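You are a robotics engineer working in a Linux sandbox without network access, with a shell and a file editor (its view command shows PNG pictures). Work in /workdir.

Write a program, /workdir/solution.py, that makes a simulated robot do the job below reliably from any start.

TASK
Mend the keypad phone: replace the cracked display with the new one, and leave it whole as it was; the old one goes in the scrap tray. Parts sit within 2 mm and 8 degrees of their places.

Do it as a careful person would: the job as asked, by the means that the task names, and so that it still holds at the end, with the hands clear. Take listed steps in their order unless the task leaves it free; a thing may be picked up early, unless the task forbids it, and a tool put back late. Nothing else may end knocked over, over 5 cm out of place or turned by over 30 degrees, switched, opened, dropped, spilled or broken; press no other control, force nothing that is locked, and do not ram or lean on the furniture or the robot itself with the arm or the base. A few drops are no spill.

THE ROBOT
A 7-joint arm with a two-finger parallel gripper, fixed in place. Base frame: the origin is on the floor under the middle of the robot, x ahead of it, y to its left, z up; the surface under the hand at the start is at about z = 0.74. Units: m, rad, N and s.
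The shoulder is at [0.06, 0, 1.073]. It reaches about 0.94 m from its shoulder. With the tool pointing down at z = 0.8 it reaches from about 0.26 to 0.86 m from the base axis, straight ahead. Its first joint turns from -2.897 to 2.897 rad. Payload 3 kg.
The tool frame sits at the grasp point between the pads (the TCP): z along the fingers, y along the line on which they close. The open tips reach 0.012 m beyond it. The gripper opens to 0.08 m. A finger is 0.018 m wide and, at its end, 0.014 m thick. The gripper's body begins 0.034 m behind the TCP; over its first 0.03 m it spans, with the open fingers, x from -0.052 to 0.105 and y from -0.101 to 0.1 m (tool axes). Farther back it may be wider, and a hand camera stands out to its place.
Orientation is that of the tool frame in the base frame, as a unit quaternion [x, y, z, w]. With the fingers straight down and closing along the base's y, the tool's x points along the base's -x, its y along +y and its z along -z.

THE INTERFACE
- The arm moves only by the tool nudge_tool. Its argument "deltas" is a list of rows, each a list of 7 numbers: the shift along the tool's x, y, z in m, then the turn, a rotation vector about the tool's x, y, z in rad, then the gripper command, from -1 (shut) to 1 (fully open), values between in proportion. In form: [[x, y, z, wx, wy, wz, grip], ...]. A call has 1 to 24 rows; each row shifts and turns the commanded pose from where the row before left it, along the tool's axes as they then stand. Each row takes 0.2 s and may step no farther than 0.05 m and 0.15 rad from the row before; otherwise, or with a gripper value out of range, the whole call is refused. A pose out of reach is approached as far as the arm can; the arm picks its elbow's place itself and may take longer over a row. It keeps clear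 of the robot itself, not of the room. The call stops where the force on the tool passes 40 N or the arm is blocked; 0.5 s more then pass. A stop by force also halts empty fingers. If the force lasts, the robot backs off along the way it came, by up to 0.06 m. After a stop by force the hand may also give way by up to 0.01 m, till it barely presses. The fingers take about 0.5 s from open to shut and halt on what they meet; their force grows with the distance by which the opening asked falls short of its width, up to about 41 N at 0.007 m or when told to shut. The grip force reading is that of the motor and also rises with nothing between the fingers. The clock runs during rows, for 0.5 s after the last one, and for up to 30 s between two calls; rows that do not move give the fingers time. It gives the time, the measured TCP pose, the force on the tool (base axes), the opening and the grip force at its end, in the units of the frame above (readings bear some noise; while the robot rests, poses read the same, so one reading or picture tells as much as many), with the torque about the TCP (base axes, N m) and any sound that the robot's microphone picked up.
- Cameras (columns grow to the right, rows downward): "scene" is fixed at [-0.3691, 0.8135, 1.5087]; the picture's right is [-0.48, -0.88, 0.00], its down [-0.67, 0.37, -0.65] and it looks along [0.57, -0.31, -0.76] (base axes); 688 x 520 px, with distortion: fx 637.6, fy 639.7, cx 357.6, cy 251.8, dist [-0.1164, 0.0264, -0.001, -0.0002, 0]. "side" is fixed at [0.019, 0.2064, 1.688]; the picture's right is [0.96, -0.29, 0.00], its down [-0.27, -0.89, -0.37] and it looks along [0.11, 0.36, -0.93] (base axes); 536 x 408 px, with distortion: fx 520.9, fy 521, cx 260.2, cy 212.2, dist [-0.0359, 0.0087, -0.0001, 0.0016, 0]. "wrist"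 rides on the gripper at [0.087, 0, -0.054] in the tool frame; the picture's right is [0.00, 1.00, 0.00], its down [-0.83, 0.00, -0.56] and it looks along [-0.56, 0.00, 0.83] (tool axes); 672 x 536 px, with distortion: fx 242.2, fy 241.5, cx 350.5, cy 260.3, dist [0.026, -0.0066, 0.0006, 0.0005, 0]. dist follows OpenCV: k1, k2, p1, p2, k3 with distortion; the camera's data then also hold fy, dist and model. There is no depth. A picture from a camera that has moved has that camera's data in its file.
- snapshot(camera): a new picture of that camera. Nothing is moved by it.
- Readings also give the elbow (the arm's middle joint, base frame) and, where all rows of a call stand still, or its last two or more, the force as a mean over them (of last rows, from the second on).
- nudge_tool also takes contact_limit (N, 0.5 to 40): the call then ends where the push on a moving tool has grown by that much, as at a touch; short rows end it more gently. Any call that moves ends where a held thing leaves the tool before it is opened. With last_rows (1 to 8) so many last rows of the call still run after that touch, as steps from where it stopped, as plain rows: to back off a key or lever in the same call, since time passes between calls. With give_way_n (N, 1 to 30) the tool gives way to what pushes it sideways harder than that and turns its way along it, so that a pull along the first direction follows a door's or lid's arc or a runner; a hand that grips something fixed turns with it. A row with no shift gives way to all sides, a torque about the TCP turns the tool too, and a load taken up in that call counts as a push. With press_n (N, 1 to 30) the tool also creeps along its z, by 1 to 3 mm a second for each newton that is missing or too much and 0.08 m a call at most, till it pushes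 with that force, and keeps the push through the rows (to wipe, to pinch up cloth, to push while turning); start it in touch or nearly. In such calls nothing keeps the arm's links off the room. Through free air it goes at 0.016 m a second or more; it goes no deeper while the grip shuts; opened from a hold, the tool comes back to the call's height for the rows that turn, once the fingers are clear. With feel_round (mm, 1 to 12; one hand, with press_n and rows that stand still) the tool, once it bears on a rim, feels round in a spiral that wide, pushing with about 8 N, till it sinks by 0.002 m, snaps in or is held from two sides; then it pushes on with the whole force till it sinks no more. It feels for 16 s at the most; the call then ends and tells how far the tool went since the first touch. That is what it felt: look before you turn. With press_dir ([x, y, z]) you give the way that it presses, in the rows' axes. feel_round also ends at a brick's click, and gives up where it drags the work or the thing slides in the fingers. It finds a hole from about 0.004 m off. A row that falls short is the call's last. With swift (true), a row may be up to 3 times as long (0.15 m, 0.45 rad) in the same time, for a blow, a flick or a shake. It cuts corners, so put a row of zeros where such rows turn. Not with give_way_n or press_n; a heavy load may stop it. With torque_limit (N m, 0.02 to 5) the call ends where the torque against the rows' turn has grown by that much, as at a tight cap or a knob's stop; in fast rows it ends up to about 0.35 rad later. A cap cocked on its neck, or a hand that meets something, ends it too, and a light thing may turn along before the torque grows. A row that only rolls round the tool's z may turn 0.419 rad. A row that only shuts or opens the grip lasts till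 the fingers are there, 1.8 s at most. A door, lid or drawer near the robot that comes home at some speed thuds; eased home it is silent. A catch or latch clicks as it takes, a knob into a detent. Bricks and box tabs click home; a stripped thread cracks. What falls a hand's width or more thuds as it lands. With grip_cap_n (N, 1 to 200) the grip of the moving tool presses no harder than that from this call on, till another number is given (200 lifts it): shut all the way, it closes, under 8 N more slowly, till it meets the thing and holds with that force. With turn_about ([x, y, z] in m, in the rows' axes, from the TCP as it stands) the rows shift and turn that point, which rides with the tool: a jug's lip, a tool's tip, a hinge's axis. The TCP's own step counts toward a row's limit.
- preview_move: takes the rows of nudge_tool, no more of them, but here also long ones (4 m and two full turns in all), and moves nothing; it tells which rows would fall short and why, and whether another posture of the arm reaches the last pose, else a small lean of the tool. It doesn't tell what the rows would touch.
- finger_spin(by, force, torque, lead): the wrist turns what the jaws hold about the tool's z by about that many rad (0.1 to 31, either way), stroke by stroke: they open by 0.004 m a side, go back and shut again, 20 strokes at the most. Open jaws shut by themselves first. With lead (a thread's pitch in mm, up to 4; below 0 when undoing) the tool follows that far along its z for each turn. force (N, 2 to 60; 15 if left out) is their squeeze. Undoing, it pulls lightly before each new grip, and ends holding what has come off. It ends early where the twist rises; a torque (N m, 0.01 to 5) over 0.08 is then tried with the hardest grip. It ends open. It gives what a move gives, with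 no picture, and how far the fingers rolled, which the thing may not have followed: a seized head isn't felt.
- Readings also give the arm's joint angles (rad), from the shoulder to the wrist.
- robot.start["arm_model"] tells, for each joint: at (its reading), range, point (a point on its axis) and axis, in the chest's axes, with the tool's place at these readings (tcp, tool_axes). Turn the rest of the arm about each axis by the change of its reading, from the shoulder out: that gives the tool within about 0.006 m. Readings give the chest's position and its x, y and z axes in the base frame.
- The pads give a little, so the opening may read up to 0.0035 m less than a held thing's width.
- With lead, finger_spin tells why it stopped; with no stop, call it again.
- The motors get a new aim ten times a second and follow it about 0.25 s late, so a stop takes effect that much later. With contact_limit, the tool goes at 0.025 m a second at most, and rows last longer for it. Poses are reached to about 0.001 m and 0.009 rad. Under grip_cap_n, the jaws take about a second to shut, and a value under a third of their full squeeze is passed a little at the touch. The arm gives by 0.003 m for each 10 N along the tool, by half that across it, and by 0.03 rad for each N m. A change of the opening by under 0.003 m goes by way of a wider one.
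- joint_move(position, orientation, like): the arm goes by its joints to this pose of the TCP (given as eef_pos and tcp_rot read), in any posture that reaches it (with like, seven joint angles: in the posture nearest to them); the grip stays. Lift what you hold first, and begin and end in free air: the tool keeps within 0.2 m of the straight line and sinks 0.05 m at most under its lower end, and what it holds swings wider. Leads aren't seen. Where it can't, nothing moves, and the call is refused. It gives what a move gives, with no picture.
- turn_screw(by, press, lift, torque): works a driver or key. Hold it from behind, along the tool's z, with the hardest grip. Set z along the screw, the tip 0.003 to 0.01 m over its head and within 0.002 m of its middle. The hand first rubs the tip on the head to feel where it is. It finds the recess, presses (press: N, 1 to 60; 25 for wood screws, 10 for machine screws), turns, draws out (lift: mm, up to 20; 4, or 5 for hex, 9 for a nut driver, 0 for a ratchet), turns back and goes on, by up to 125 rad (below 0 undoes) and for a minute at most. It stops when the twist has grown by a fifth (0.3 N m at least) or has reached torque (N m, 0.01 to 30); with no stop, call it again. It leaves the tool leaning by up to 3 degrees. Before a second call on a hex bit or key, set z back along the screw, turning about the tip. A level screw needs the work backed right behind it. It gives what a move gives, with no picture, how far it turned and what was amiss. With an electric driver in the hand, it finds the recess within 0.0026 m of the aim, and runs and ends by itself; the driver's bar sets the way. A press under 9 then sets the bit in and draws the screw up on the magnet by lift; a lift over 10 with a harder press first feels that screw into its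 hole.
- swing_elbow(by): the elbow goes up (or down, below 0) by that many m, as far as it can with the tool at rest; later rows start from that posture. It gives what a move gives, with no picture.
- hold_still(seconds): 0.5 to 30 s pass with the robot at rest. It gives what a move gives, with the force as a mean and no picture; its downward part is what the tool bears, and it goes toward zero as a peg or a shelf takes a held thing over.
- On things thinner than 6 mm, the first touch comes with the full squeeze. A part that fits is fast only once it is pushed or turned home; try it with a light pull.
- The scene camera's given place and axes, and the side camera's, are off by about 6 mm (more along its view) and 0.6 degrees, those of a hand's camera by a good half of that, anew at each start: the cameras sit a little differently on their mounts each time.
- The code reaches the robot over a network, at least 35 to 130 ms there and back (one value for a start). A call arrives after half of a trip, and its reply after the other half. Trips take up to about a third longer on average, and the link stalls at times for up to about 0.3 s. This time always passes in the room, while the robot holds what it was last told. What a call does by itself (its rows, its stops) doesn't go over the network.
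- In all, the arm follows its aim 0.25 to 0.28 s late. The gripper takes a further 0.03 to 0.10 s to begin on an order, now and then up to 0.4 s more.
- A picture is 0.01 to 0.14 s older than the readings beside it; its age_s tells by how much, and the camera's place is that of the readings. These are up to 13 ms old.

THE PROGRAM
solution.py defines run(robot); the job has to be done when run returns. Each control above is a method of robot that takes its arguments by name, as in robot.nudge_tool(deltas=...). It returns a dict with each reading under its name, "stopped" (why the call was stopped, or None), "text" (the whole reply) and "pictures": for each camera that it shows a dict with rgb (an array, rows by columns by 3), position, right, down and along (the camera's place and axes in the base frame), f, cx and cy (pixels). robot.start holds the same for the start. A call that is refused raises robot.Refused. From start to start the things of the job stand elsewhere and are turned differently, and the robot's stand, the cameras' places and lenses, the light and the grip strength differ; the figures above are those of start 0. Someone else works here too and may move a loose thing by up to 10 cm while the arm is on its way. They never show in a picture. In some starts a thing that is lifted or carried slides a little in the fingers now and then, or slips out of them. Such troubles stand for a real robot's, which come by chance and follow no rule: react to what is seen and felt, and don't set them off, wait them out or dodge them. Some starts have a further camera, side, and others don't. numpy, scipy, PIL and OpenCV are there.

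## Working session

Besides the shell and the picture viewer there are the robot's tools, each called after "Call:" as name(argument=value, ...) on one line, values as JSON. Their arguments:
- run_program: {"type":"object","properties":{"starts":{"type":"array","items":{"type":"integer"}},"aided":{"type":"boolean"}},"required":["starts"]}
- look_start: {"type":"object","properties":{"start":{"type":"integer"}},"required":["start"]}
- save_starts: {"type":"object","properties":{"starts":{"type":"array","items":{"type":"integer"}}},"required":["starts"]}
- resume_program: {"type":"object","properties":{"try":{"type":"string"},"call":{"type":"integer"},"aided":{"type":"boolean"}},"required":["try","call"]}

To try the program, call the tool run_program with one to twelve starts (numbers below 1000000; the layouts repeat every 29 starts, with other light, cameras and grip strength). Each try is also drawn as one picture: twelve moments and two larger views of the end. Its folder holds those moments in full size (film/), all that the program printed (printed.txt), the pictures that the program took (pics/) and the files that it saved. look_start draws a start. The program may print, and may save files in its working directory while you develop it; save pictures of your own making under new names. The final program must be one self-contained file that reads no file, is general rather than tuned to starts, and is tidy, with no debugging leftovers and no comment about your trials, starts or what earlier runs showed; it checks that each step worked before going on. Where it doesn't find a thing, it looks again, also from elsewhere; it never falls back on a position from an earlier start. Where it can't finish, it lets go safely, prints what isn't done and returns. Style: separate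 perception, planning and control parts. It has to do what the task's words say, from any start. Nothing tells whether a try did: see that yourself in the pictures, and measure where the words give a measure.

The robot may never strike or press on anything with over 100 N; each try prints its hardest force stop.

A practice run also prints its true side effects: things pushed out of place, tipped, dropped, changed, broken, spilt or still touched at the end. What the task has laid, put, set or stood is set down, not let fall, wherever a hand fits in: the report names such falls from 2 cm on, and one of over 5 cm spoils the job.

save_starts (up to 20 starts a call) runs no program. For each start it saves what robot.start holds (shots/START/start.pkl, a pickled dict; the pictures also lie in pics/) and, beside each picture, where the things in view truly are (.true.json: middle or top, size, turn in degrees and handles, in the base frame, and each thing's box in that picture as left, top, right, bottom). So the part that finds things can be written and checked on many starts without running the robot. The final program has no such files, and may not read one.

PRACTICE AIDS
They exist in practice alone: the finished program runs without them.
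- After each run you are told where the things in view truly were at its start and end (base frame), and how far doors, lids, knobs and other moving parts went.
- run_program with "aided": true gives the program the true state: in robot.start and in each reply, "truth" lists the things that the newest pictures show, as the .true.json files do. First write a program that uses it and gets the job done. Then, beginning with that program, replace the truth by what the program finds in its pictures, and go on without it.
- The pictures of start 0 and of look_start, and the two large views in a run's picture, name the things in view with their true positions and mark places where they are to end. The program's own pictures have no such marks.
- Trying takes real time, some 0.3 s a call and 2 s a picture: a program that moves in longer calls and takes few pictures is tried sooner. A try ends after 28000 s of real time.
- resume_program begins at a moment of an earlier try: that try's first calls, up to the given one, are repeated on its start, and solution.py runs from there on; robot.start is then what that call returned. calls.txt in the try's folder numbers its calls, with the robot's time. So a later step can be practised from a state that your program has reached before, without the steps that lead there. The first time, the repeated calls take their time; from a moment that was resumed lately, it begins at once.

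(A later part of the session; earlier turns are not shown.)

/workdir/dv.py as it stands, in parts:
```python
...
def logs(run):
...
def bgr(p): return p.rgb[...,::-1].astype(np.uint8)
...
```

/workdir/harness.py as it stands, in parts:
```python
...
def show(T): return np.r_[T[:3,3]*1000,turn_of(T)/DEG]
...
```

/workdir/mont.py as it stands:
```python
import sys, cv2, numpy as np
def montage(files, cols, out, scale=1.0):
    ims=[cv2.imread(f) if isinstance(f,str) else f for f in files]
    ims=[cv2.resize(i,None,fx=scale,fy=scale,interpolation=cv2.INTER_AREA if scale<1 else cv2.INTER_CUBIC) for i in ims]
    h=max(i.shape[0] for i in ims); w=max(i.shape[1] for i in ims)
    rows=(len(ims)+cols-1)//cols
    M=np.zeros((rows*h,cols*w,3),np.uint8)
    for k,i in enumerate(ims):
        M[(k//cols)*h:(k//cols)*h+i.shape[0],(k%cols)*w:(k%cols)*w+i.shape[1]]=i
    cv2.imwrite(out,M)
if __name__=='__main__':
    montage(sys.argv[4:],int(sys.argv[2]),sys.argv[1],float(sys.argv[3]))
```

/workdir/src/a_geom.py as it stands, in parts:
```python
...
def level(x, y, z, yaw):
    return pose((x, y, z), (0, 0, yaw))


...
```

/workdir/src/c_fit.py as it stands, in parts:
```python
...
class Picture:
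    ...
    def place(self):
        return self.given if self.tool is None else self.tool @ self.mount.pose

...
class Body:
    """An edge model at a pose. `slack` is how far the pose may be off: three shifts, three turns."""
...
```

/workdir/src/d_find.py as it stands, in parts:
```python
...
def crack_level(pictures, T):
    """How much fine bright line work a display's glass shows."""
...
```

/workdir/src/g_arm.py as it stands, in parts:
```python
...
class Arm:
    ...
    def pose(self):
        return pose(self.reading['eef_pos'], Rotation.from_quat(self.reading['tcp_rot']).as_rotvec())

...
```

Call:
run_program(starts=[2,3,25,28], aided=true)

```text
start 2: the program ran to its end; ended at 264 s after 162 calls; force stops 0; side effects: kp cracked is still touched; picture: runs/020_start2/film.png
truly, at the start (base frame, m): new display middle [0.457, 0.488, 0.755], turned -6.0 degrees; keypad middle [0.27, 0.522, 0.774], turned 0.0 degrees; menu rocker middle [0.27, 0.538, 0.777], turned 0.0 degrees; display frame middle [0.27, 0.574, 0.773], turned 0.0 degrees; front cover middle [0.27, 0.55, 0.774], turned 0.0 degrees; cracked display middle [0.27, 0.571, 0.772], turned 0.0 degrees; scrap top [0.425, 0.605, 0.744], turned 0.0 degrees; work rest middle [0.115, 0.535, 0.75], turned 0.0 degrees; display rest middle [0.457, 0.488, 0.746], turned -9.0 degrees; thumb nut middle [-0.043, 0.479, 0.752], turned 180.0 degrees; scrap tray middle [0.425, 0.605, 0.751], turned 0.0 degrees; thumb nut middle [-0.043, 0.532, 0.752], turned 180.0 degrees
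truly, at the end (base frame, m): new display middle [0.457, 0.488, 0.755], turned -6.0 degrees; ear speaker middle [0.115, 0.466, 0.749], turned 0.0 degrees; keypad middle [0.075, 0.627, 0.757], turned 0.0 degrees; menu rocker middle [0.075, 0.643, 0.76], turned 0.0 degrees; display frame middle [0.115, 0.442, 0.748], turned 0.0 degrees; front cover middle [0.15, 0.591, 0.757], turned 0.0 degrees; cracked display middle [0.22, 0.48, 0.928], turned 0.0 degrees; scrap top [0.425, 0.605, 0.744], turned 0.0 degrees; work rest middle [0.115, 0.535, 0.75], turned 0.0 degrees; display rest middle [0.457, 0.488, 0.746], turned -9.0 degrees; scrap tray middle [0.425, 0.605, 0.751], turned 0.0 degrees; thumb nut middle [-0.043, 0.479, 0.752], turned 180.0 degrees; thumb nut middle [-0.043, 0.532, 0.752], turned 180.0 degrees; keypad phone leaflet middle [0.306, 0.792, 0.873], turned 2.0 degrees; thumb nut middle [-0.043, 0.584, 0.752], turned 180.0 degrees; thumb nut middle [-0.043, 0.637, 0.752], turned 180.0 degrees
0.02] op 0.0391 18.0   t 130.9
   held keypad vs prior [ 0.04  0.4   0.17  0.2   0.11 -0.04] m 0.85 op 0.0391 room 0.37
   lay [ 75.46 654.71 753.43   0.04  -0.05   0.04] miss [-0.26 -0.71 -0.46  0.05 -0.04 -0.03] #84
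== set_aside keypad #84 t=143.9 pic 19
   locate keypad vs guess [ 0.05 -0.23 -0.09 -0.08 -0.12 -0.05] m 0.96 s 1.00 [ 75.51 625.79 761.67] 
      truth keypad ([0.075, 0.627, 0.757], 0.0, 0, [0.753, 0.761])
   locate rocker vs guess [-0.06 -0.13 -0.21  1.34  0.1   0.4 ] m 1.00 s 1.00 [ 75.46 642.7  762.96] 
      truth menu rocker ([0.075, 0.643, 0.76], 0.0, 0, [0.758, 0.763])
== set_aside frame #88 t=148.8 pic 21
   locate frame vs phone [ 0.03 -0.44  0.67 -0.35 -0.08  0.14] m 0.89 s 1.00  
      truth display frame ([0.27, 0.574, 0.773], 0.0, 0, [0.77, 0.775])
      #97 4 {'grip_cap_n': 4} [270.2 571.1 783.9] F [-0.14, -0.29, -0.09] op 0.0391 4.7  pop t 163.2
   grasp #100 miss [ 0.05 -0.06 -0.05 -0.16 -0.   -0.09] [270.3 571.1 783.9] F [-0.12, 0.08, 0.1] op 0.0385 18.5   t 167.9
   held frame vs prior [ 0.04  0.22  0.18 -0.22 -0.01 -0.18] m 0.89 op 0.0385 room 1.39
   lay [115.33 416.57 745.31  -0.22  -0.01  -0.01] miss [ 1.32 -0.54 -0.28  0.01  0.22  0.02] #108
== set_aside frame #108 t=182.2 pic 24
   locate frame vs guess [-0.25 -0.11  0.09 -0.89 -0.1  -0.1 ] m 0.95 s 1.00 [115.07 436.31 750.13] 
      truth display frame ([0.115, 0.442, 0.748], 0.0, 0, [0.745, 0.75])
   locate speaker vs guess [ 0.   -0.05  0.38  0.38  0.24 -0.09] m 1.00 s 1.00 [115.15 465.94 751.58] 
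      truth ear speaker ([0.115, 0.466, 0.749], 0.0, 0, [0.747, 0.751])
== scrap old display #112 t=187.2 pic 26
   locate display vs phone [ 0.01 -0.33  0.33 -0.08  0.07  0.04] m 0.94 s 1.00  crack 36.8
      truth cracked display ([0.27, 0.571, 0.772], 0.0, 0, [0.77, 0.774])
   grasp #133 miss [-0.43  0.21  0.05  0.16 -0.    0.13] [270.  571.2 784.1] F [0.01, -0.02, 0.22] op 0.0353 18.1   t 215.5
   held display vs prior [-0.03  0.13  0.19 -0.03  0.19  0.05] m 0.87 op 0.0353 room 0.35
   locate tray [425.14 609.53 739.96  -0.75   0.05 179.99] m 0.75
   candidates tray [(np.float64(0.57), [425.0, 605.0, 762.0], 0)]
   locate tray [425.24 609.3  739.71  -0.03  -0.35   0.  ] m 0.75
   candidates tray [(np.float64(0.67), [425.0, 605.0, 762.0], 0)]
   locate tray [425.22 609.59 739.32  -0.06  -0.35  -0.02] m 0.73
   candidates tray [(np.float64(0.64), [425.0, 605.0, 762.0], 0)]
NOT DONE Stuck('the scrap tray does not stay in its place')
calls 162 pics 41 sim 263.9 real 286

start 3: the program ran to its end; ended at 486 s after 318 calls; force stops 0; side effects: none; picture: runs/020_start3/film.png
truly, at the start (base frame, m): new display middle [0.656, 0.428, 0.755], turned 33.0 degrees; keypad middle [0.47, 0.472, 0.774], turned 0.0 degrees; menu rocker middle [0.47, 0.488, 0.777], turned 0.0 degrees; display frame middle [0.47, 0.524, 0.773], turned 0.0 degrees; front cover middle [0.47, 0.5, 0.774], turned 0.0 degrees; cracked display middle [0.47, 0.521, 0.772], turned 0.0 degrees; scrap top [0.587, 0.567, 0.744], turned 173.0 degrees; work rest middle [0.315, 0.485, 0.75], turned 0.0 degrees; thumb nut middle [0.157, 0.429, 0.752], turned 180.0 degrees; nylon washer middle [0.112, 0.381, 0.755], turned 0.0 degrees; thumb nut middle [0.157, 0.482, 0.752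], turned 180.0 degrees; nylon washer middle [0.112, 0.447, 0.755], turned 0.0 degrees; thumb nut middle [0.157, 0.534, 0.752], turned 180.0 degrees; nylon washer middle [0.112, 0.513, 0.755], turned 0.0 degrees; fittings board middle [0.1, 0.48, 0.746], turned 0.0 degrees; corner block middle [0.049, 0.379, 0.753], turned 0.0 degrees
truly, at the end (base frame, m): new display middle [0.47, 0.52, 0.772], turned 0.0 degrees; keypad middle [0.471, 0.472, 0.774], turned 0.0 degrees; menu rocker middle [0.471, 0.488, 0.777], turned 0.0 degrees; display frame middle [0.47, 0.524, 0.773], turned 0.0 degrees; front cover middle [0.47, 0.5, 0.774], turned 0.0 degrees; cracked display middle [0.589, 0.569, 0.746], turned 0.0 degrees; scrap top [0.587, 0.567, 0.744], turned 173.0 degrees; work rest middle [0.315, 0.485, 0.75], turned 0.0 degrees; scrap tray middle [0.587, 0.567, 0.751], turned 173.0 degrees; display rest middle [0.656, 0.428, 0.746], turned 30.0 degrees; thumb nut middle [0.157, 0.429, 0.752], turned 180.0 degrees; keypad phone leaflet middle [0.475, 0.737, 0.873], turned -1.0 degrees; thumb nut middle [0.157, 0.482, 0.752], turned 180.0 degrees; thumb nut middle [0.157, 0.534, 0.752], turned 180.0 degrees; thumb nut middle [0.157, 0.587, 0.752], turned 180.0 degrees; nylon washer middle [0.112, 0.447, 0.755], turned 0.0 degrees
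 phone [ 0.12  0.09  0.01  1.15 -0.26  0.59] m 1.00 s 1.00  
      truth ear speaker ([0.47, 0.549, 0.774], 1.0, 0, [0.772, 0.776])
== install keypad #241 t=373.9 pic 51
   locate keypad vs guess [-0.1  -0.59  0.72 -0.39 -0.07 -0.04] m 0.96 s 1.00 [275.41 576.41 761.95] 
      truth keypad ([0.275, 0.578, 0.757], 0.0, 0, [0.753, 0.761])
   locate rocker vs guess [-0.08 -0.16 -0.07  1.83  0.05  0.17] m 1.00 s 1.00 [275.39 593.25 763.3 ] 
      truth menu rocker ([0.275, 0.594, 0.76], 0.0, 0, [0.758, 0.763])
   grasp #258 miss [ 0.96 -0.14 -0.35 -0.08 -0.08  0.1 ] [275.6 576.6 768.5] F [-0.01, 0.03, -0.05] op 0.0392 19.2   t 396.7
   held keypad vs prior [-0.19  0.21  0.19 -0.04  0.01  0.19] m 0.87 op 0.0392 room 1.20
   held keypad vs prior [ 0.04 -0.23  0.13 -0.2  -0.08 -0.11] m 0.90 op 0.0392 room 1.02
      slide [ 0.33 -0.81  1.88  1.86  1.87 -0.04] F [-1.15 -0.25  2.21]
      slide [ 0.3  -0.57  0.42 -0.25  0.09  0.12] F [-2.78 -1.03  2.36]
      slide [ 0.32 -0.25  0.42 -0.17  0.01  0.12] F [-2.03 -1.6   5.94]
   tuck (1, -1) True #275
== install keypad #278 t=426.6 pic 55
   locate keypad vs phone [ 0.39  0.07  0.03  0.22 -0.06  0.06] m 0.96 s 1.00  
      truth keypad ([0.471, 0.472, 0.774], 0.0, 0, [0.77, 0.778])
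== install rocker #282 t=431.4 pic 57
   locate rocker vs phone [ 0.55 -0.04  0.15  1.28 -0.32 -0.07] m 1.00 s 1.00  
      truth menu rocker ([0.471, 0.488, 0.777], 0.0, 0, [0.775, 0.78])
== install cover #286 t=437.3 pic 59
   locate cover vs guess [-0.18 -0.28 -0.05  0.05 -0.1  -0.01] m 0.94 s 1.00 [350.02 539.37 760.45] 
      truth front cover ([0.35, 0.54, 0.757], 0.0, 0, [0.753, 0.761])
   grasp #297 miss [ 0.8  -0.19 -0.15  0.16 -0.   -0.25] [350.2 538.6 767. ] F [0.18, -0.2, 0.09] op 0.0496 33.1   t 454.4
   held cover vs prior [-0.09  0.53 -0.22  0.4  -0.15 -0.14] m 0.81 op 0.0496 room 1.81
   held cover vs prior [-0.03  0.   -0.11 -0.08  0.28  0.1 ] m 0.93 op 0.0496 room 1.94
      slide [ 0.1   0.28  1.36 -0.66  1.91 -0.17] F [1.   3.07 2.19]
      #308 9 {'press_n': 2.5} [470.1 498.5 784.1] F [2.66, 7.56, 1.59] op 0.0496 33.5  snap t 471.6
      slide [-0.23  0.4  -0.24  0.24  0.05 -0.17] F [2.66 7.56 1.59]
      slide [-0.23  0.36 -0.24  0.07  0.05 -0.01] F [-2.14  0.14 11.88]
   tuck (1, 1) True #309
== install cover #312 t=478.7 pic 63
   locate cover vs phone [-0.17  0.16  0.17  0.22 -0.11 -0.05] m 0.89 s 0.99  
      truth front cover ([0.47, 0.5, 0.774], 0.0, 0, [0.77, 0.778])
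MENDED
calls 318 pics 65 sim 486.3 real 522

start 25: the program ran to its end; ended at 269 s after 164 calls; force stops 0; side effects: kp cracked is still touched; picture: runs/020_start25/film.png
truly, at the start (base frame, m): new display middle [0.674, 0.192, 0.755], turned -8.0 degrees; keypad middle [0.631, 0.32, 0.774], turned -45.0 degrees; menu rocker middle [0.642, 0.331, 0.777], turned -45.0 degrees; display frame middle [0.668, 0.357, 0.773], turned -45.0 degrees; front cover middle [0.651, 0.339, 0.774], turned -45.0 degrees; cracked display middle [0.665, 0.354, 0.772], turned -45.0 degrees; scrap top [0.799, 0.269, 0.744], turned -45.0 degrees; nylon washer middle [0.313, 0.508, 0.755], turned -45.0 degrees; thumb nut middle [0.379, 0.51, 0.752], turned 135.0 degrees; corner block middle [0.267, 0.552, 0.753], turned -45.0 degrees; nylon washer middle [0.36, 0.555, 0.755], turned -45.0 degrees; thumb nut middle [0.416, 0.548, 0.752], turned 135.0 degrees; corner block middle [0.316, 0.597, 0.753], turned 45.0 degrees; fittings board middle [0.375, 0.587, 0.746], turned -45.0 degrees; nylon washer middle [0.407, 0.602, 0.755], turned -45.0 degrees; work rest middle [0.53, 0.438, 0.75], turned -45.0 degrees
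truly, at the end (base frame, m): new display middle [0.674, 0.192, 0.755], turned -8.0 degrees; ear speaker middle [0.482, 0.391, 0.749], turned -45.0 degrees; keypad middle [0.569, 0.532, 0.757], turned -45.0 degrees; menu rocker middle [0.58, 0.543, 0.76], turned -45.0 degrees; display frame middle [0.465, 0.374, 0.748], turned -45.0 degrees; front cover middle [0.594, 0.452, 0.757], turned -45.0 degrees; cracked display middle [0.564, 0.324, 0.929], turned -45.0 degrees; scrap top [0.799, 0.269, 0.744], turned -45.0 degrees; work rest middle [0.53, 0.438, 0.75], turned -45.0 degrees; display rest middle [0.674, 0.192, 0.746], turned -11.0 degrees; scrap tray middle [0.799, 0.269, 0.751], turned -45.0 degrees; thumb nut middle [0.379, 0.51, 0.752], turned 135.0 degrees; keypad phone leaflet middle [0.801, 0.524, 0.873], turned -47.0 degrees; thumb nut middle [0.416, 0.548, 0.752], turned 135.0 degrees; thumb nut middle [0.454, 0.585, 0.752], turned 135.0 degrees; thumb nut middle [0.491, 0.622, 0.752], turned 135.0 degrees
87.82 551.6  753.1    0.13  -0.12 -45.02] miss [-1.34 -1.04 -0.18  0.06 -0.16 -0.02] #72
== set_aside keypad #72 t=124.5 pic 19
   locate keypad vs guess [-0.14 -0.33  0.23 -0.04 -0.05 -0.05] m 0.95 s 1.00 [567.18 531.18 761.53] 
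      truth keypad ([0.569, 0.532, 0.757], -45.0, 0, [0.753, 0.761])
   locate rocker vs guess [ 0.26  0.04 -0.22  1.78  0.18  0.42] m 1.00 s 1.00 [579.44 543.03 762.83] 
      truth menu rocker ([0.58, 0.543, 0.76], -45.0, 0, [0.758, 0.763])
== set_aside frame #76 t=129.4 pic 21
   locate frame vs phone [-0.13 -0.25  0.3  -0.41 -0.15  0.09] m 0.91 s 1.00  
      truth display frame ([0.668, 0.357, 0.773], -45.0, 0, [0.77, 0.775])
   grasp #89 miss [ 0.15 -0.28  0.25  0.11  0.04  0.02] [665.5 354.3 783.5] F [0.02, -0.14, -0.1] op 0.0388 19.0   t 149.1
      #90 8  [666.3 355.4 789.9] F [-0.2, 0.4, -0.2] op 0.0388 19.0  pop t 151.2
   held frame vs prior [-0.26  0.15  0.32 -0.16  0.02 -0.15] m 0.97 op 0.0388 room 0.95
   lay [447.04 356.25 745.05  -0.23  -0.01 -45.12] miss [-0.29  0.2  -0.12  0.09  0.2   0.08] #97
== set_aside frame #97 t=162.2 pic 24
   locate frame vs guess [ 0.09 -0.24  0.14 -0.99 -0.21  0.13] m 0.94 s 1.00 [461.   370.03 749.91] 
      truth display frame ([0.465, 0.374, 0.748], -45.0, 0, [0.745, 0.75])
   locate speaker vs guess [ 0.07  0.12  0.3   1.14 -0.06 -0.15] m 1.00 s 1.00 [482.07 391.02 751.22] 
      truth ear speaker ([0.482, 0.391, 0.749], -45.0, 0, [0.747, 0.751])
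== scrap old display #101 t=167.1 pic 26
   locate display vs phone [-0.19  0.01  0.09  0.01  0.21  0.04] m 0.96 s 1.00  crack 33.4
      truth cracked display ([0.665, 0.354, 0.772], -45.0, 0, [0.77, 0.774])
   grasp #119 miss [-0.58 -0.13 -0.35 -0.11 -0.04 -0.03] [665.7 354.8 784.4] F [0.03, 0.1, 0.02] op 0.035 19.6   t 191.7
   held display vs prior [-0.27 -0.21  0.37 -0.3  -0.15 -0.02] m 0.89 op 0.035 room 0.55
   locate tray [801.73 271.86 739.76  -0.19  -0.23 -45.06] m 0.76
   candidates tray [(np.float64(0.65), [798.0, 268.0, 762.0], -46)]
   locate tray [801.9  271.94 739.82  -0.07   0.01 -45.05] m 0.75
   candidates tray [(np.float64(0.53), [799.0, 269.0, 762.0], -46)]
   candidates tray [(np.float64(0.64), [799.0, 269.0, 762.0], -45)]
   locate tray [801.76 271.94 739.7   -0.02   0.07 -45.06] m 0.76
   candidates tray [(np.float64(0.55), [799.0, 268.0, 762.0], -45)]
   candidates tray [(np.float64(0.62), [799.0, 269.0, 763.0], -45)]
NOT DONE Stuck('the scrap tray does not stay in its place')
calls 164 pics 49 sim 268.8 real 312

start 28: the program ran to its end; ended at 351 s after 199 calls; force stops 0; side effects: kp cracked was dropped, not set down; picture: runs/020_start28/film.png
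truly, at the start (base frame, m): new display middle [0.614, 0.251, 0.755], turned -41.0 degrees; keypad middle [0.56, 0.391, 0.774], turned -45.0 degrees; menu rocker middle [0.571, 0.402, 0.777], turned -45.0 degrees; display frame middle [0.597, 0.428, 0.773], turned -45.0 degrees; front cover middle [0.58, 0.41, 0.774], turned -45.0 degrees; cracked display middle [0.595, 0.425, 0.772], turned -45.0 degrees; scrap top [0.728, 0.339, 0.744], turned -45.0 degrees; work rest middle [0.46, 0.509, 0.75], turned -45.0 degrees; thumb nut middle [0.308, 0.581, 0.752], turned 135.0 degrees; nylon washer middle [0.243, 0.579, 0.755], turned -45.0 degrees; display rest middle [0.614, 0.251, 0.746], turned -44.0 degrees; thumb nut middle [0.345, 0.618, 0.752], turned 135.0 degrees; nylon washer middle [0.289, 0.626, 0.755], turned -45.0 degrees; thumb nut middle [0.383, 0.656, 0.752], turned 135.0 degrees; corner block middle [0.197, 0.623, 0.753], turned -45.0 degrees; fittings board middle [0.304, 0.658, 0.746], turned -45.0 degrees
truly, at the end (base frame, m): new display middle [0.631, 0.236, 0.752], turned 6.0 degrees; ear speaker middle [0.413, 0.461, 0.749], turned -45.0 degrees; keypad middle [0.498, 0.603, 0.757], turned -45.0 degrees; menu rocker middle [0.509, 0.614, 0.76], turned -45.0 degrees; display frame middle [0.396, 0.444, 0.748], turned -45.0 degrees; front cover middle [0.524, 0.524, 0.757], turned -45.0 degrees; cracked display middle [0.579, 0.267, 0.747], turned 39.0 degrees; scrap top [0.728, 0.339, 0.744], turned -45.0 degrees; work rest middle [0.46, 0.509, 0.75], turned -45.0 degrees; display rest middle [0.614, 0.251, 0.746], turned -44.0 degrees; scrap tray middle [0.728, 0.339, 0.751], turned -45.0 degrees; thumb nut middle [0.308, 0.581,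 0.752], turned 135.0 degrees; keypad phone leaflet middle [0.713, 0.619, 0.873], turned -44.0 degrees; thumb nut middle [0.345, 0.618, 0.752], turned 135.0 degrees; thumb nut middle [0.383, 0.656, 0.752], turned 135.0 degrees; thumb nut middle [0.42, 0.693, 0.752], turned 135.0 degrees
.747, 0.751])
== scrap old display #116 t=194.7 pic 28
   locate display vs phone [ 0.13  0.12 -0.1  -0.18 -0.07  0.01] m 0.92 s 1.00  crack 17.5
      truth cracked display ([0.595, 0.425, 0.772], -45.0, 0, [0.77, 0.774])
   grasp #128 miss [ 0.33  0.01  0.35 -0.    0.   -0.02] [595.  424.7 783.7] F [-0.11, -0.22, -0.04] op 0.0348 18.9   t 212.8
   held display vs prior [ 0.18 -0.36  0.03  0.22 -0.09 -0.05] m 0.89 op 0.0348 room 0.21
   locate tray [731.94 342.79 740.06  -0.24   0.06 135.03] m 0.73
   candidates tray [(np.float64(0.54), [729.0, 339.0, 762.0], -46)]
   candidates tray [(np.float64(0.57), [730.0, 340.0, 762.0], -45)]
   locate tray [731.91 342.82 739.84  -0.18  -0.26 -44.96] m 0.75
   candidates tray [(np.float64(0.56), [729.0, 339.0, 762.0], -46)]
   locate tray [731.85 342.82 739.78  -0.12  -0.37 -44.97] m 0.75
   candidates tray [(np.float64(0.49), [729.0, 339.0, 762.0], -46)]
      #164 15  [559.5 344.1 904.7] F [-0.3, 1.1, -0.1] op 0.0186 0.0 stopped in row 8: the held thing left the tool; the commanded pose is now the measured one thud t 273.2
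The old display: it slipped out of the fingers; trying again.
== recover old display #164 t=273.2 pic 47
== scrap old display #166 t=275.3 pic 47
   locate display vs guess [-0.67 -4.76 -0.91  1.67 -2.82 14.4 ] m 0.14 s 1.00 [554.77 342.61 893.96] crack 1.8
      truth cracked display ([0.579, 0.267, 0.747], 39.0, 12, [0.74, 0.753])
   candidates display [(np.float64(0.56), [484.0, 578.0, 775.0], -136), (np.float64(0.55), [581.0, 266.0, 747.0], 42), (np.float64(0.52), [393.0, 441.0, 750.0], -45), (np.float64(0.48), [495.0, 600.0, 757.0], -43)]
   locate display vs guess [-3.85  5.96  0.67 -0.72 -1.48  1.54] m 0.23 s 1.00 [490.72 576.59 775.34] crack 2.5
      truth cracked display ([0.579, 0.267, 0.747], 39.0, 12, [0.74, 0.753])
   locate display vs guess [-0.99  1.38  2.02 -5.98 -2.89 -3.  ] m 0.82 s 1.00 [578.57 267.2  748.84] crack 8.6
      truth cracked display ([0.579, 0.267, 0.747], 39.0, 12, [0.74, 0.753])
   candidates display [(np.float64(0.86), [579.0, 267.0, 749.0], 39), (np.float64(0.82), [632.0, 235.0, 754.0], 4), (np.float64(0.6), [394.0, 441.0, 749.0], -45), (np.float64(0.54), [494.0, 596.0, 771.0], -47)]
   locate display vs guess [-2.89 -2.27 -1.04 -0.84 -0.47 -0.22] m 0.26 s 1.00 [490.87 591.6  770.42] crack 13.0
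      truth cracked display ([0.579, 0.267, 0.747], 39.0, 12, [0.74, 0.753])
NOT DONE Stuck('the old display is not to be seen')
calls 199 pics 62 sim 350.5 real 404
```

```bash
cd /workdir; grep -v truth runs/020_start28/printed.txt | cut -c1-220 | head -60; cat > t13.py <<'E'
from dv import *
V,P,st=logs('020_start28')
ps=[p for p in P if p.tag=='scrap old display']
for p in ps: print(p.n,p.opening,show(p.tool))
montage([bgr(p)[150:480,190:520] for p in ps[:28]],7,'v/a.png',0.85)
E
python t13.py
```

```text
place_phone [582.25 412.94 767.81   0.     0.   -45.33]
calibrate [array([579.88, 409.76, 769.71,   0.  ,   0.  , -45.01]), array([459.73, 509.24, 739.5 ,   0.  ,   0.  , -44.94])] mount [-2.47 -1.03 -5.45  0.2   0.41 -0.13] digits 263
feel 744.85
calibrate [array([579.86, 409.73, 769.85,   0.  ,   0.  , -45.01]), array([459.71, 509.21, 739.64,   0.  ,   0.  , -44.94])] mount [-2.48 -0.93 -5.58  0.21  0.4  -0.13] digits 262
   candidates display [(np.float64(0.75), [615.0, 250.0, 757.0], -41), (np.float64(0.58), [621.0, 250.0, 749.0], -41), (np.float64(0.47), [557.0, 386.0, 775.0], -45)]
   candidates tray [(np.float64(0.65), [729.0, 339.0, 762.0], 135)]
== set_aside cover #28 t=49.7 pic 11
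   locate cover vs phone [-0.07  0.1   0.03  0.11  0.21  0.05] m 0.94 s 1.00  
   grasp #40 miss [ 0.73  0.37  0.05 -0.04  0.11 -0.13] [579.1 409.6 783.7] F [-0.16, -0.37, -0.01] op 0.0494 32.7   t 78.9
      #41 8  [580.  409.2 790.5] F [-0.5, 0.0, -0.6] op 0.0494 33.1  pop t 81.0
   held cover vs prior [ 0.04  0.48 -0.3   0.44 -0.1  -0.05] m 0.88 op 0.0494 room 1.70
   lay [524.04 524.   753.04   0.05   0.23 -45.03] miss [-0.92 -0.14 -0.2  -0.23  0.05  0.08] #48
== set_aside cover #48 t=91.5 pic 14
   locate cover vs guess [ 0.49 -0.23 -0.12  0.25 -0.04 -0.05] m 1.00 s 1.00 [524.19 523.47 760.44] 
== set_aside keypad #52 t=96.3 pic 16
   locate keypad vs phone [-0.01 -0.11  0.18  0.13  0.    0.24] m 0.94 s 1.00  
   grasp #63 miss [ 0.17  0.29  0.05 -0.11 -0.04  0.06] [560.  390.3 785. ] F [-0.13, 0.17, -0.01] op 0.0389 19.4   t 114.0
      #64 8  [559.7 390.9 791.2] F [0.5, 0.6, 0.2] op 0.0143 0.1 stopped in row 8: the held thing left the tool; the commanded pose is now the measured one  t 116.7
The keypad: it slipped out of the fingers; trying again.
== recover keypad #64 t=116.7 pic 18
== set_aside keypad #66 t=119.0 pic 18
   locate keypad vs phone [-0.4  -0.32  0.31  0.16 -0.01  0.37] m 0.96 s 1.00  
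   grasp #80 miss [ 0.11  0.04  0.05 -0.21 -0.09 -0.18] [559.8 390.3 785. ] F [-0.21, 0.03, -0.2] op 0.0393 19.0   t 139.7
   held keypad vs prior [ 0.07 -0.64  0.64 -0.17 -0.24  0.05] m 0.73 op 0.0393 room 0.26
   lay [516.8  621.52 753.6   -0.    -0.08 -44.92] miss [-0.31 -1.06 -0.74  0.08 -0.03 -0.02] #88
== set_aside keypad #88 t=153.0 pic 21
   locate keypad vs guess [ 0.28  0.69 -0.1  -0.02 -0.43 -0.16] m 0.96 s 1.00 [497.17 601.54 761.83] 
   locate rocker vs guess [-0.41 -0.18 -0.12  2.5   0.01  0.5 ] m 1.00 s 1.00 [508.74 613.66 763.21] 
== set_aside frame #92 t=157.8 pic 23
   locate frame vs phone [-0.11 -0.38  0.03 -0.38  0.15  0.24] m 0.89 s 1.00  
   grasp #104 miss [ 0.12  0.41  0.15 -0.15  0.06  0.06] [594.7 425.3 783.6] F [0.01, 0.06, 0.14] op 0.0386 19.8   t 176.3
      #105 8  [594.9 425.2 790.1] F [-0.4, 0.1, -0.2] op 0.0386 19.1  pop t 178.5
   held frame vs prior [ 0.17  0.26  0.15 -0.13 -0.15 -0.12] m 0.88 op 0.0386 room 1.18
   lay [378.24 426.5  744.94  -0.1   -0.01 -44.94] miss [-0.92 -0.75 -0.06  0.04  0.08  0.  ] #112
== set_aside frame #112 t=189.9 pic 26
   locate frame vs guess [ 0.12 -0.45  0.13 -1.09 -0.08  0.02] m 0.93 s 1.00 [392.04 440.17 749.9 ] 
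   locate speaker vs guess [ 0.05  0.1   0.52  3.02 -0.17 -0.39] m 1.00 s 1.00 [412.95 461.08 751.37] 
== scrap old display #116 t=194.7 pic 28
   locate display vs phone [ 0.13  0.12 -0.1  -0.18 -0.07  0.01] m 0.92 s 1.00  crack 17.5
   grasp #128 miss [ 0.33  0.01  0.35 -0.    0.   -0.02] [595.  424.7 783.7] F [-0.11, -0.22, -0.04] op 0.0348 18.9   t 212.8
   held display vs prior [ 0.18 -0.36  0.03  0.22 -0.09 -0.05] m 0.89 op 0.0348 room 0.21
   locate tray [731.94 342.79 740.06  -0.24   0.06 135.03] m 0.73
   candidates tray [(np.float64(0.54), [729.0, 339.0, 762.0], -46)]
   candidates tray [(np.float64(0.57), [730.0, 340.0, 762.0], -45)]
   locate tray [731.91 342.82 739.84  -0.18  -0.26 -44.96] m 0.75
   candidates tray [(np.float64(0.56), [729.0, 339.0, 762.0], -46)]
   locate tray [731.85 342.82 739.78  -0.12  -0.37 -44.97] m 0.75
   candidates tray [(np.float64(0.49), [729.0, 339.0, 762.0], -46)]
      #164 15  [559.5 344.1 904.7] F [-0.3, 1.1, -0.1] op 0.0186 0.0 stopped in row 8: the held thing left the tool; the commanded pose is now the measured one thud t 273.2
The old display: it slipped out of the fingers; trying again.
== recover old display #164 t=273.2 pic 47
== scrap old display #166 t=275.3 pic 47
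   locate display vs guess [-0.67 -4.76 -0.91  1.67 -2.82 14.4 ] m 0.14 s 1.00 [554.77 342.61 893.96] crack 1.8
   candidates display [(np.float64(0.56), [484.0, 578.0, 775.0], -136), (np.float64(0.55), [581.0, 266.0, 747.0], 42), (np.float64(0.52), [393.0, 441.0, 750.0], -45), (np.float64(0.48), [495.0, 600.0, 757.0], -43)]
   locate display vs guess [-3.85  5.96  0.67 -0.72 -1.48  1.54] m 0.23 s 1.00 [490.72 576.59 775.34] crack 2.5
   locate display vs guess [-0.99  1.38  2.02 -5.98 -2.89 -3.  ] m 0.82 s 1.00 [578.57 267.2  748.84] crack 8.6
   candidates display [(np.float64(0.86), [579.0, 267.0, 749.0], 39), (np.float64(0.82), [632.0, 235.0, 754.0], 4), (np.float64(0.6), [394.0, 441.0, 749.0], -45), (np.float64(0.54), [494.0, 596.0, 771.0], -47)]
   locate display vs guess [-2.89 -2.27 -1.04 -0.84 -0.47 -0.22] m 0.26 s 1.00 [490.87 591.6  770.42] crack 13.0
NOT DONE Stuck('the old display is not to be seen')
calls 199 pics 62 sim 350.5 real 404
118 0.0459 [604.9  428.1  815.8  -25.37 178.08  -0.02]
120 0.0459 [ 599.2   437.1   814.5   108.26 -143.8     0.73]
131 0.0348 [594.6  425.3  799.4  -68.99 166.24  -0.16]
133 0.0348 [728.7  340.5  818.1  -69.02 166.23  -0.15]
135 0.0348 [ 397.8   451.4   890.1    68.96 -166.25    0.15]
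137 0.0348 [ 521.7   323.9   889.4    68.97 -166.25    0.17]
139 0.0348 [ 643.4   205.3   889.6    68.93 -166.27    0.16]
141 0.0348 [ 480.1   480.8   918.      8.05 -179.81    0.06]
143 0.0348 [ 488.2   459.7   920.4   121.83 -132.45    0.75]
145 0.0348 [650.2  295.6  920.2   -7.28 179.58  -0.07]
147 0.0348 [ 672.6   290.6   920.5  -121.2   132.76   -0.25]
149 0.0348 [ 727.7   340.4   818.5    69.05 -166.12   -0.08]
151 0.0348 [ 396.8   452.4   890.7    68.87 -166.18    0.46]
153 0.0348 [ 521.    323.1   891.     68.89 -166.17    0.49]
155 0.0348 [ 644.9   204.    888.2    68.86 -166.2     0.47]
157 0.0348 [ 728.1   340.2   818.     68.92 -166.17    0.48]
159 0.0348 [ 397.6   452.6   891.     68.89 -166.15    0.5 ]
161 0.0348 [ 523.2   325.9   890.7    68.89 -166.19    0.48]
163 0.0348 [ 640.8   202.8   888.6    68.88 -166.19    0.49]
168 0.0422 [572.8  339.1  934.2    6.34 179.75   0.04]
170 0.0422 [567.2  352.7  934.5  -80.67 160.87   0.09]
172 0.0422 [396.7  453.9  888.6  -68.88 166.26   0.17]
174 0.0422 [522.7  323.7  889.1  -68.89 166.28   0.18]
176 0.0422 [642.5  203.6  889.2  -68.83 166.27   0.15]
178 0.0422 [492.9  571.3  816.1   74.94 163.5    0.26]
180 0.0422 [ 495.6   578.    815.9    12.28 -179.56    0.24]
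182 0.0422 [ 577.4   278.3   815.5  -141.44  111.12   -0.36]
184 0.0422 [569.5  271.2  815.4  177.31 -30.19   0.31]
187 0.0422 [480.5  480.8  922.6   -7.71 179.75   0.2 ]
189 0.0422 [ 488.3   458.5   918.3   121.54 -132.66    0.36]
191 0.0422 [ 651.1   296.5   920.4     7.93 -179.79   -0.08]
193 0.0422 [ 670.6   288.9   920.9   121.33 -132.72    0.17]
195 0.0422 [ 499.8   578.1   814.4   -75.25 -163.49   -0.39]
197 0.0422 [ 502.5   589.7   815.4    12.25 -179.51    0.22]
```

View /workdir/v/a.png

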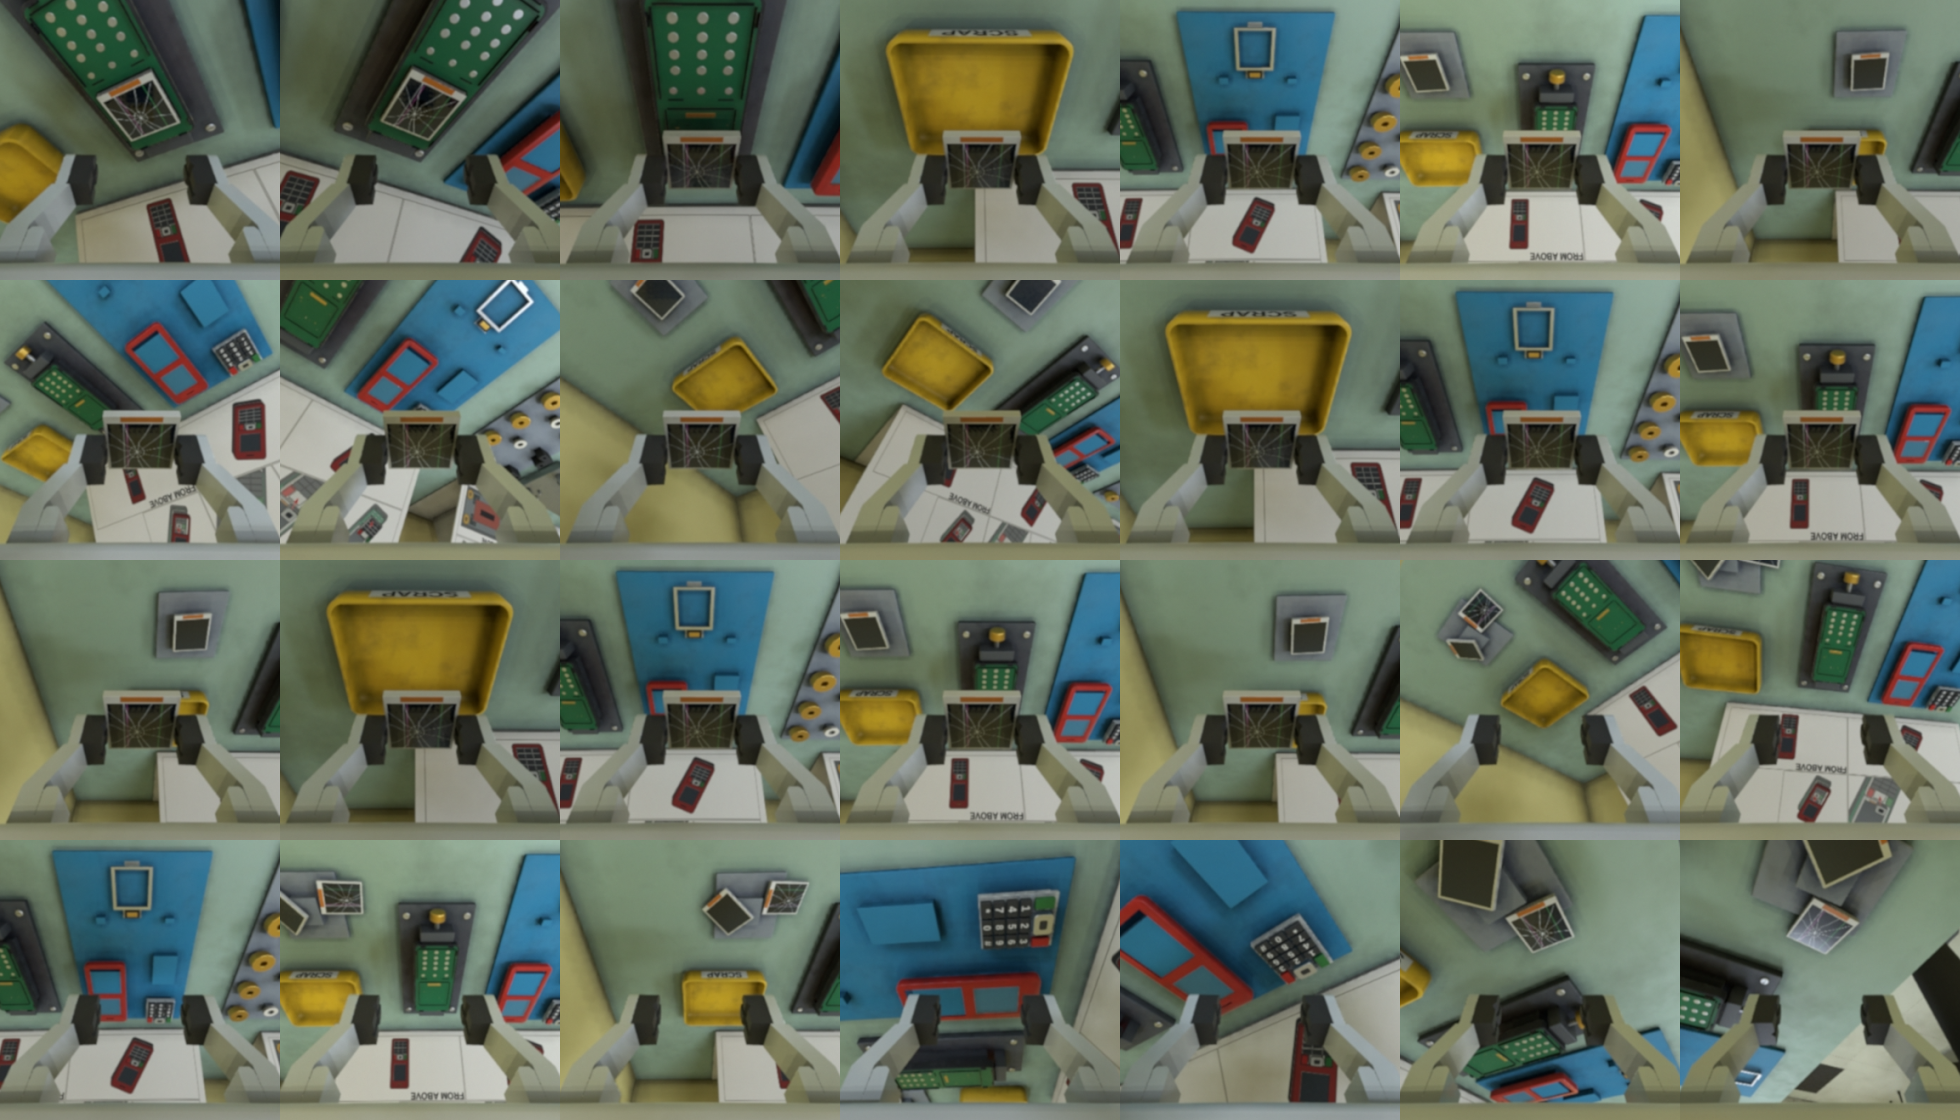

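```bash
cd /workdir && cat > t14.py <<'E'
from dv import *
import sys
ims=[]
for d in sorted(glob.glob('runs/017*')+glob.glob('runs/020*')):
    V,P,st=logs(os.path.basename(d))
    for tn in ('cracked display','new display'):
        out=[]
        for p in P:
            t=[t for t in p.truth or [] if t['name']==tn]
            if not t or t[0]['centre'][2]>0.7745 or (abs(t[0]['centre'][2]-0.772)<0.002 and 'display' not in p.tag): continue
            t=t[0]; T=level(*t['centre'][:2],t['centre'][2]-0.002,t['yaw']*DEG)@pose((0,-0.0215,0))
            dist=np.linalg.norm(p.place[:3,3]-t['centre'])
            if dist>0.3: continue
            b=Body(V.shapes['display'],T,(.001,.001,.001,.1,.1,.02)); fit([b],[p])
            if b.seen<0.9 or b.match<0.55: continue
            out.append((round(dist*1000),round(float(crack_level([p],b.pose)),1)))
        print(d,tn,sorted(out))
E
python t14.py
```

```text
runs/017_start1 cracked display [(126, 39.8), (127, 37.8), (149, 35.8), (149, 39.4), (223, 24.7), (224, 20.0), (225, 19.5), (225, 20.4), (226, 20.0), (227, 19.2), (227, 19.4), (227, 20.9), (230, 24.3), (240, 20.6), (300, 6.7)]
runs/017_start1 new display [(126, 2.2), (127, 2.9), (139, 3.3), (142, 2.1), (142, 2.8), (142, 3.5), (210, 2.7), (227, 0.8), (228, 0.8), (241, 0.5), (241, 0.6)]
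runs/017_start23 cracked display [(129, 27.1), (129, 29.3), (164, 26.8), (164, 27.5), (294, 11.5), (296, 10.8)]
runs/017_start23 new display [(189, 0.6), (197, 0.6), (223, 0.6), (223, 0.6), (223, 0.6), (223, 0.6), (224, 0.7), (228, 0.9), (236, 1.4), (296, 0.6)]
runs/017_start5 cracked display [(124, 31.4), (125, 28.7), (156, 31.7), (157, 29.6), (214, 16.9), (218, 25.6), (221, 20.6), (222, 20.3), (226, 22.7), (228, 14.0), (233, 23.8)]
runs/017_start5 new display [(123, 2.7), (125, 2.6), (139, 3.1), (140, 4.1), (210, 0.7), (211, 0.7), (230, 0.7), (231, 2.2), (231, 2.4), (235, 0.7), (247, 0.7), (256, 0.6)]
runs/020_start2 cracked display [(127, 17.6), (129, 19.3), (149, 8.6), (149, 16.8), (232, 11.1), (232, 13.9), (238, 9.8), (253, 12.2), (257, 9.1), (273, 8.7)]
runs/020_start2 new display [(124, 0.6), (132, 0.5), (201, 0.6), (207, 0.6), (212, 0.6), (216, 0.6), (222, 0.6), (224, 0.6), (224, 0.6), (225, 0.6), (225, 0.6), (231, 0.8), (232, 0.6), (235, 1.0), (242, 0.6), (243, 0.6), (246, 0.6), (246, 0.7), (248, 0.6), (260, 0.6), (270, 0.6)]
runs/020_start25 cracked display [(120, 33.3), (120, 34.3)]
runs/020_start25 new display [(191, 0.8), (192, 0.6), (194, 1.2), (196, 0.6), (200, 0.6), (221, 0.6), (222, 0.6), (222, 1.8), (223, 0.6), (223, 0.7), (223, 1.8), (232, 1.7), (233, 1.5), (234, 0.7), (235, 0.7), (235, 0.7), (237, 0.6), (252, 0.6)]
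runs/020_start28 cracked display [(127, 17.6), (129, 19.3), (149, 8.6), (149, 16.8), (232, 11.1), (232, 13.9), (238, 9.8), (253, 12.2), (257, 9.1), (273, 8.7)]
runs/020_start28 new display [(124, 0.6), (132, 0.5), (201, 0.6), (207, 0.6), (212, 0.6), (216, 0.6), (222, 0.6), (224, 0.6), (224, 0.6), (225, 0.6), (225, 0.6), (231, 0.8), (232, 0.6), (235, 1.0), (242, 0.6), (243, 0.6), (246, 0.6), (246, 0.7), (248, 0.6), (260, 0.6), (270, 0.6)]
runs/020_start3 cracked display [(126, 27.5), (127, 28.1), (149, 23.7), (155, 24.0), (173, 30.9), (191, 21.7), (191, 22.3), (192, 20.0), (205, 18.3), (217, 12.2), (218, 15.7), (224, 14.1), (269, 7.1)]
runs/020_start3 new display [(126, 2.0), (127, 2.0), (127, 2.0), (127, 2.0), (140, 1.8), (141, 2.2), (224, 0.6), (254, 0.6), (254, 0.6), (277, 0.6), (280, 0.7)]
```

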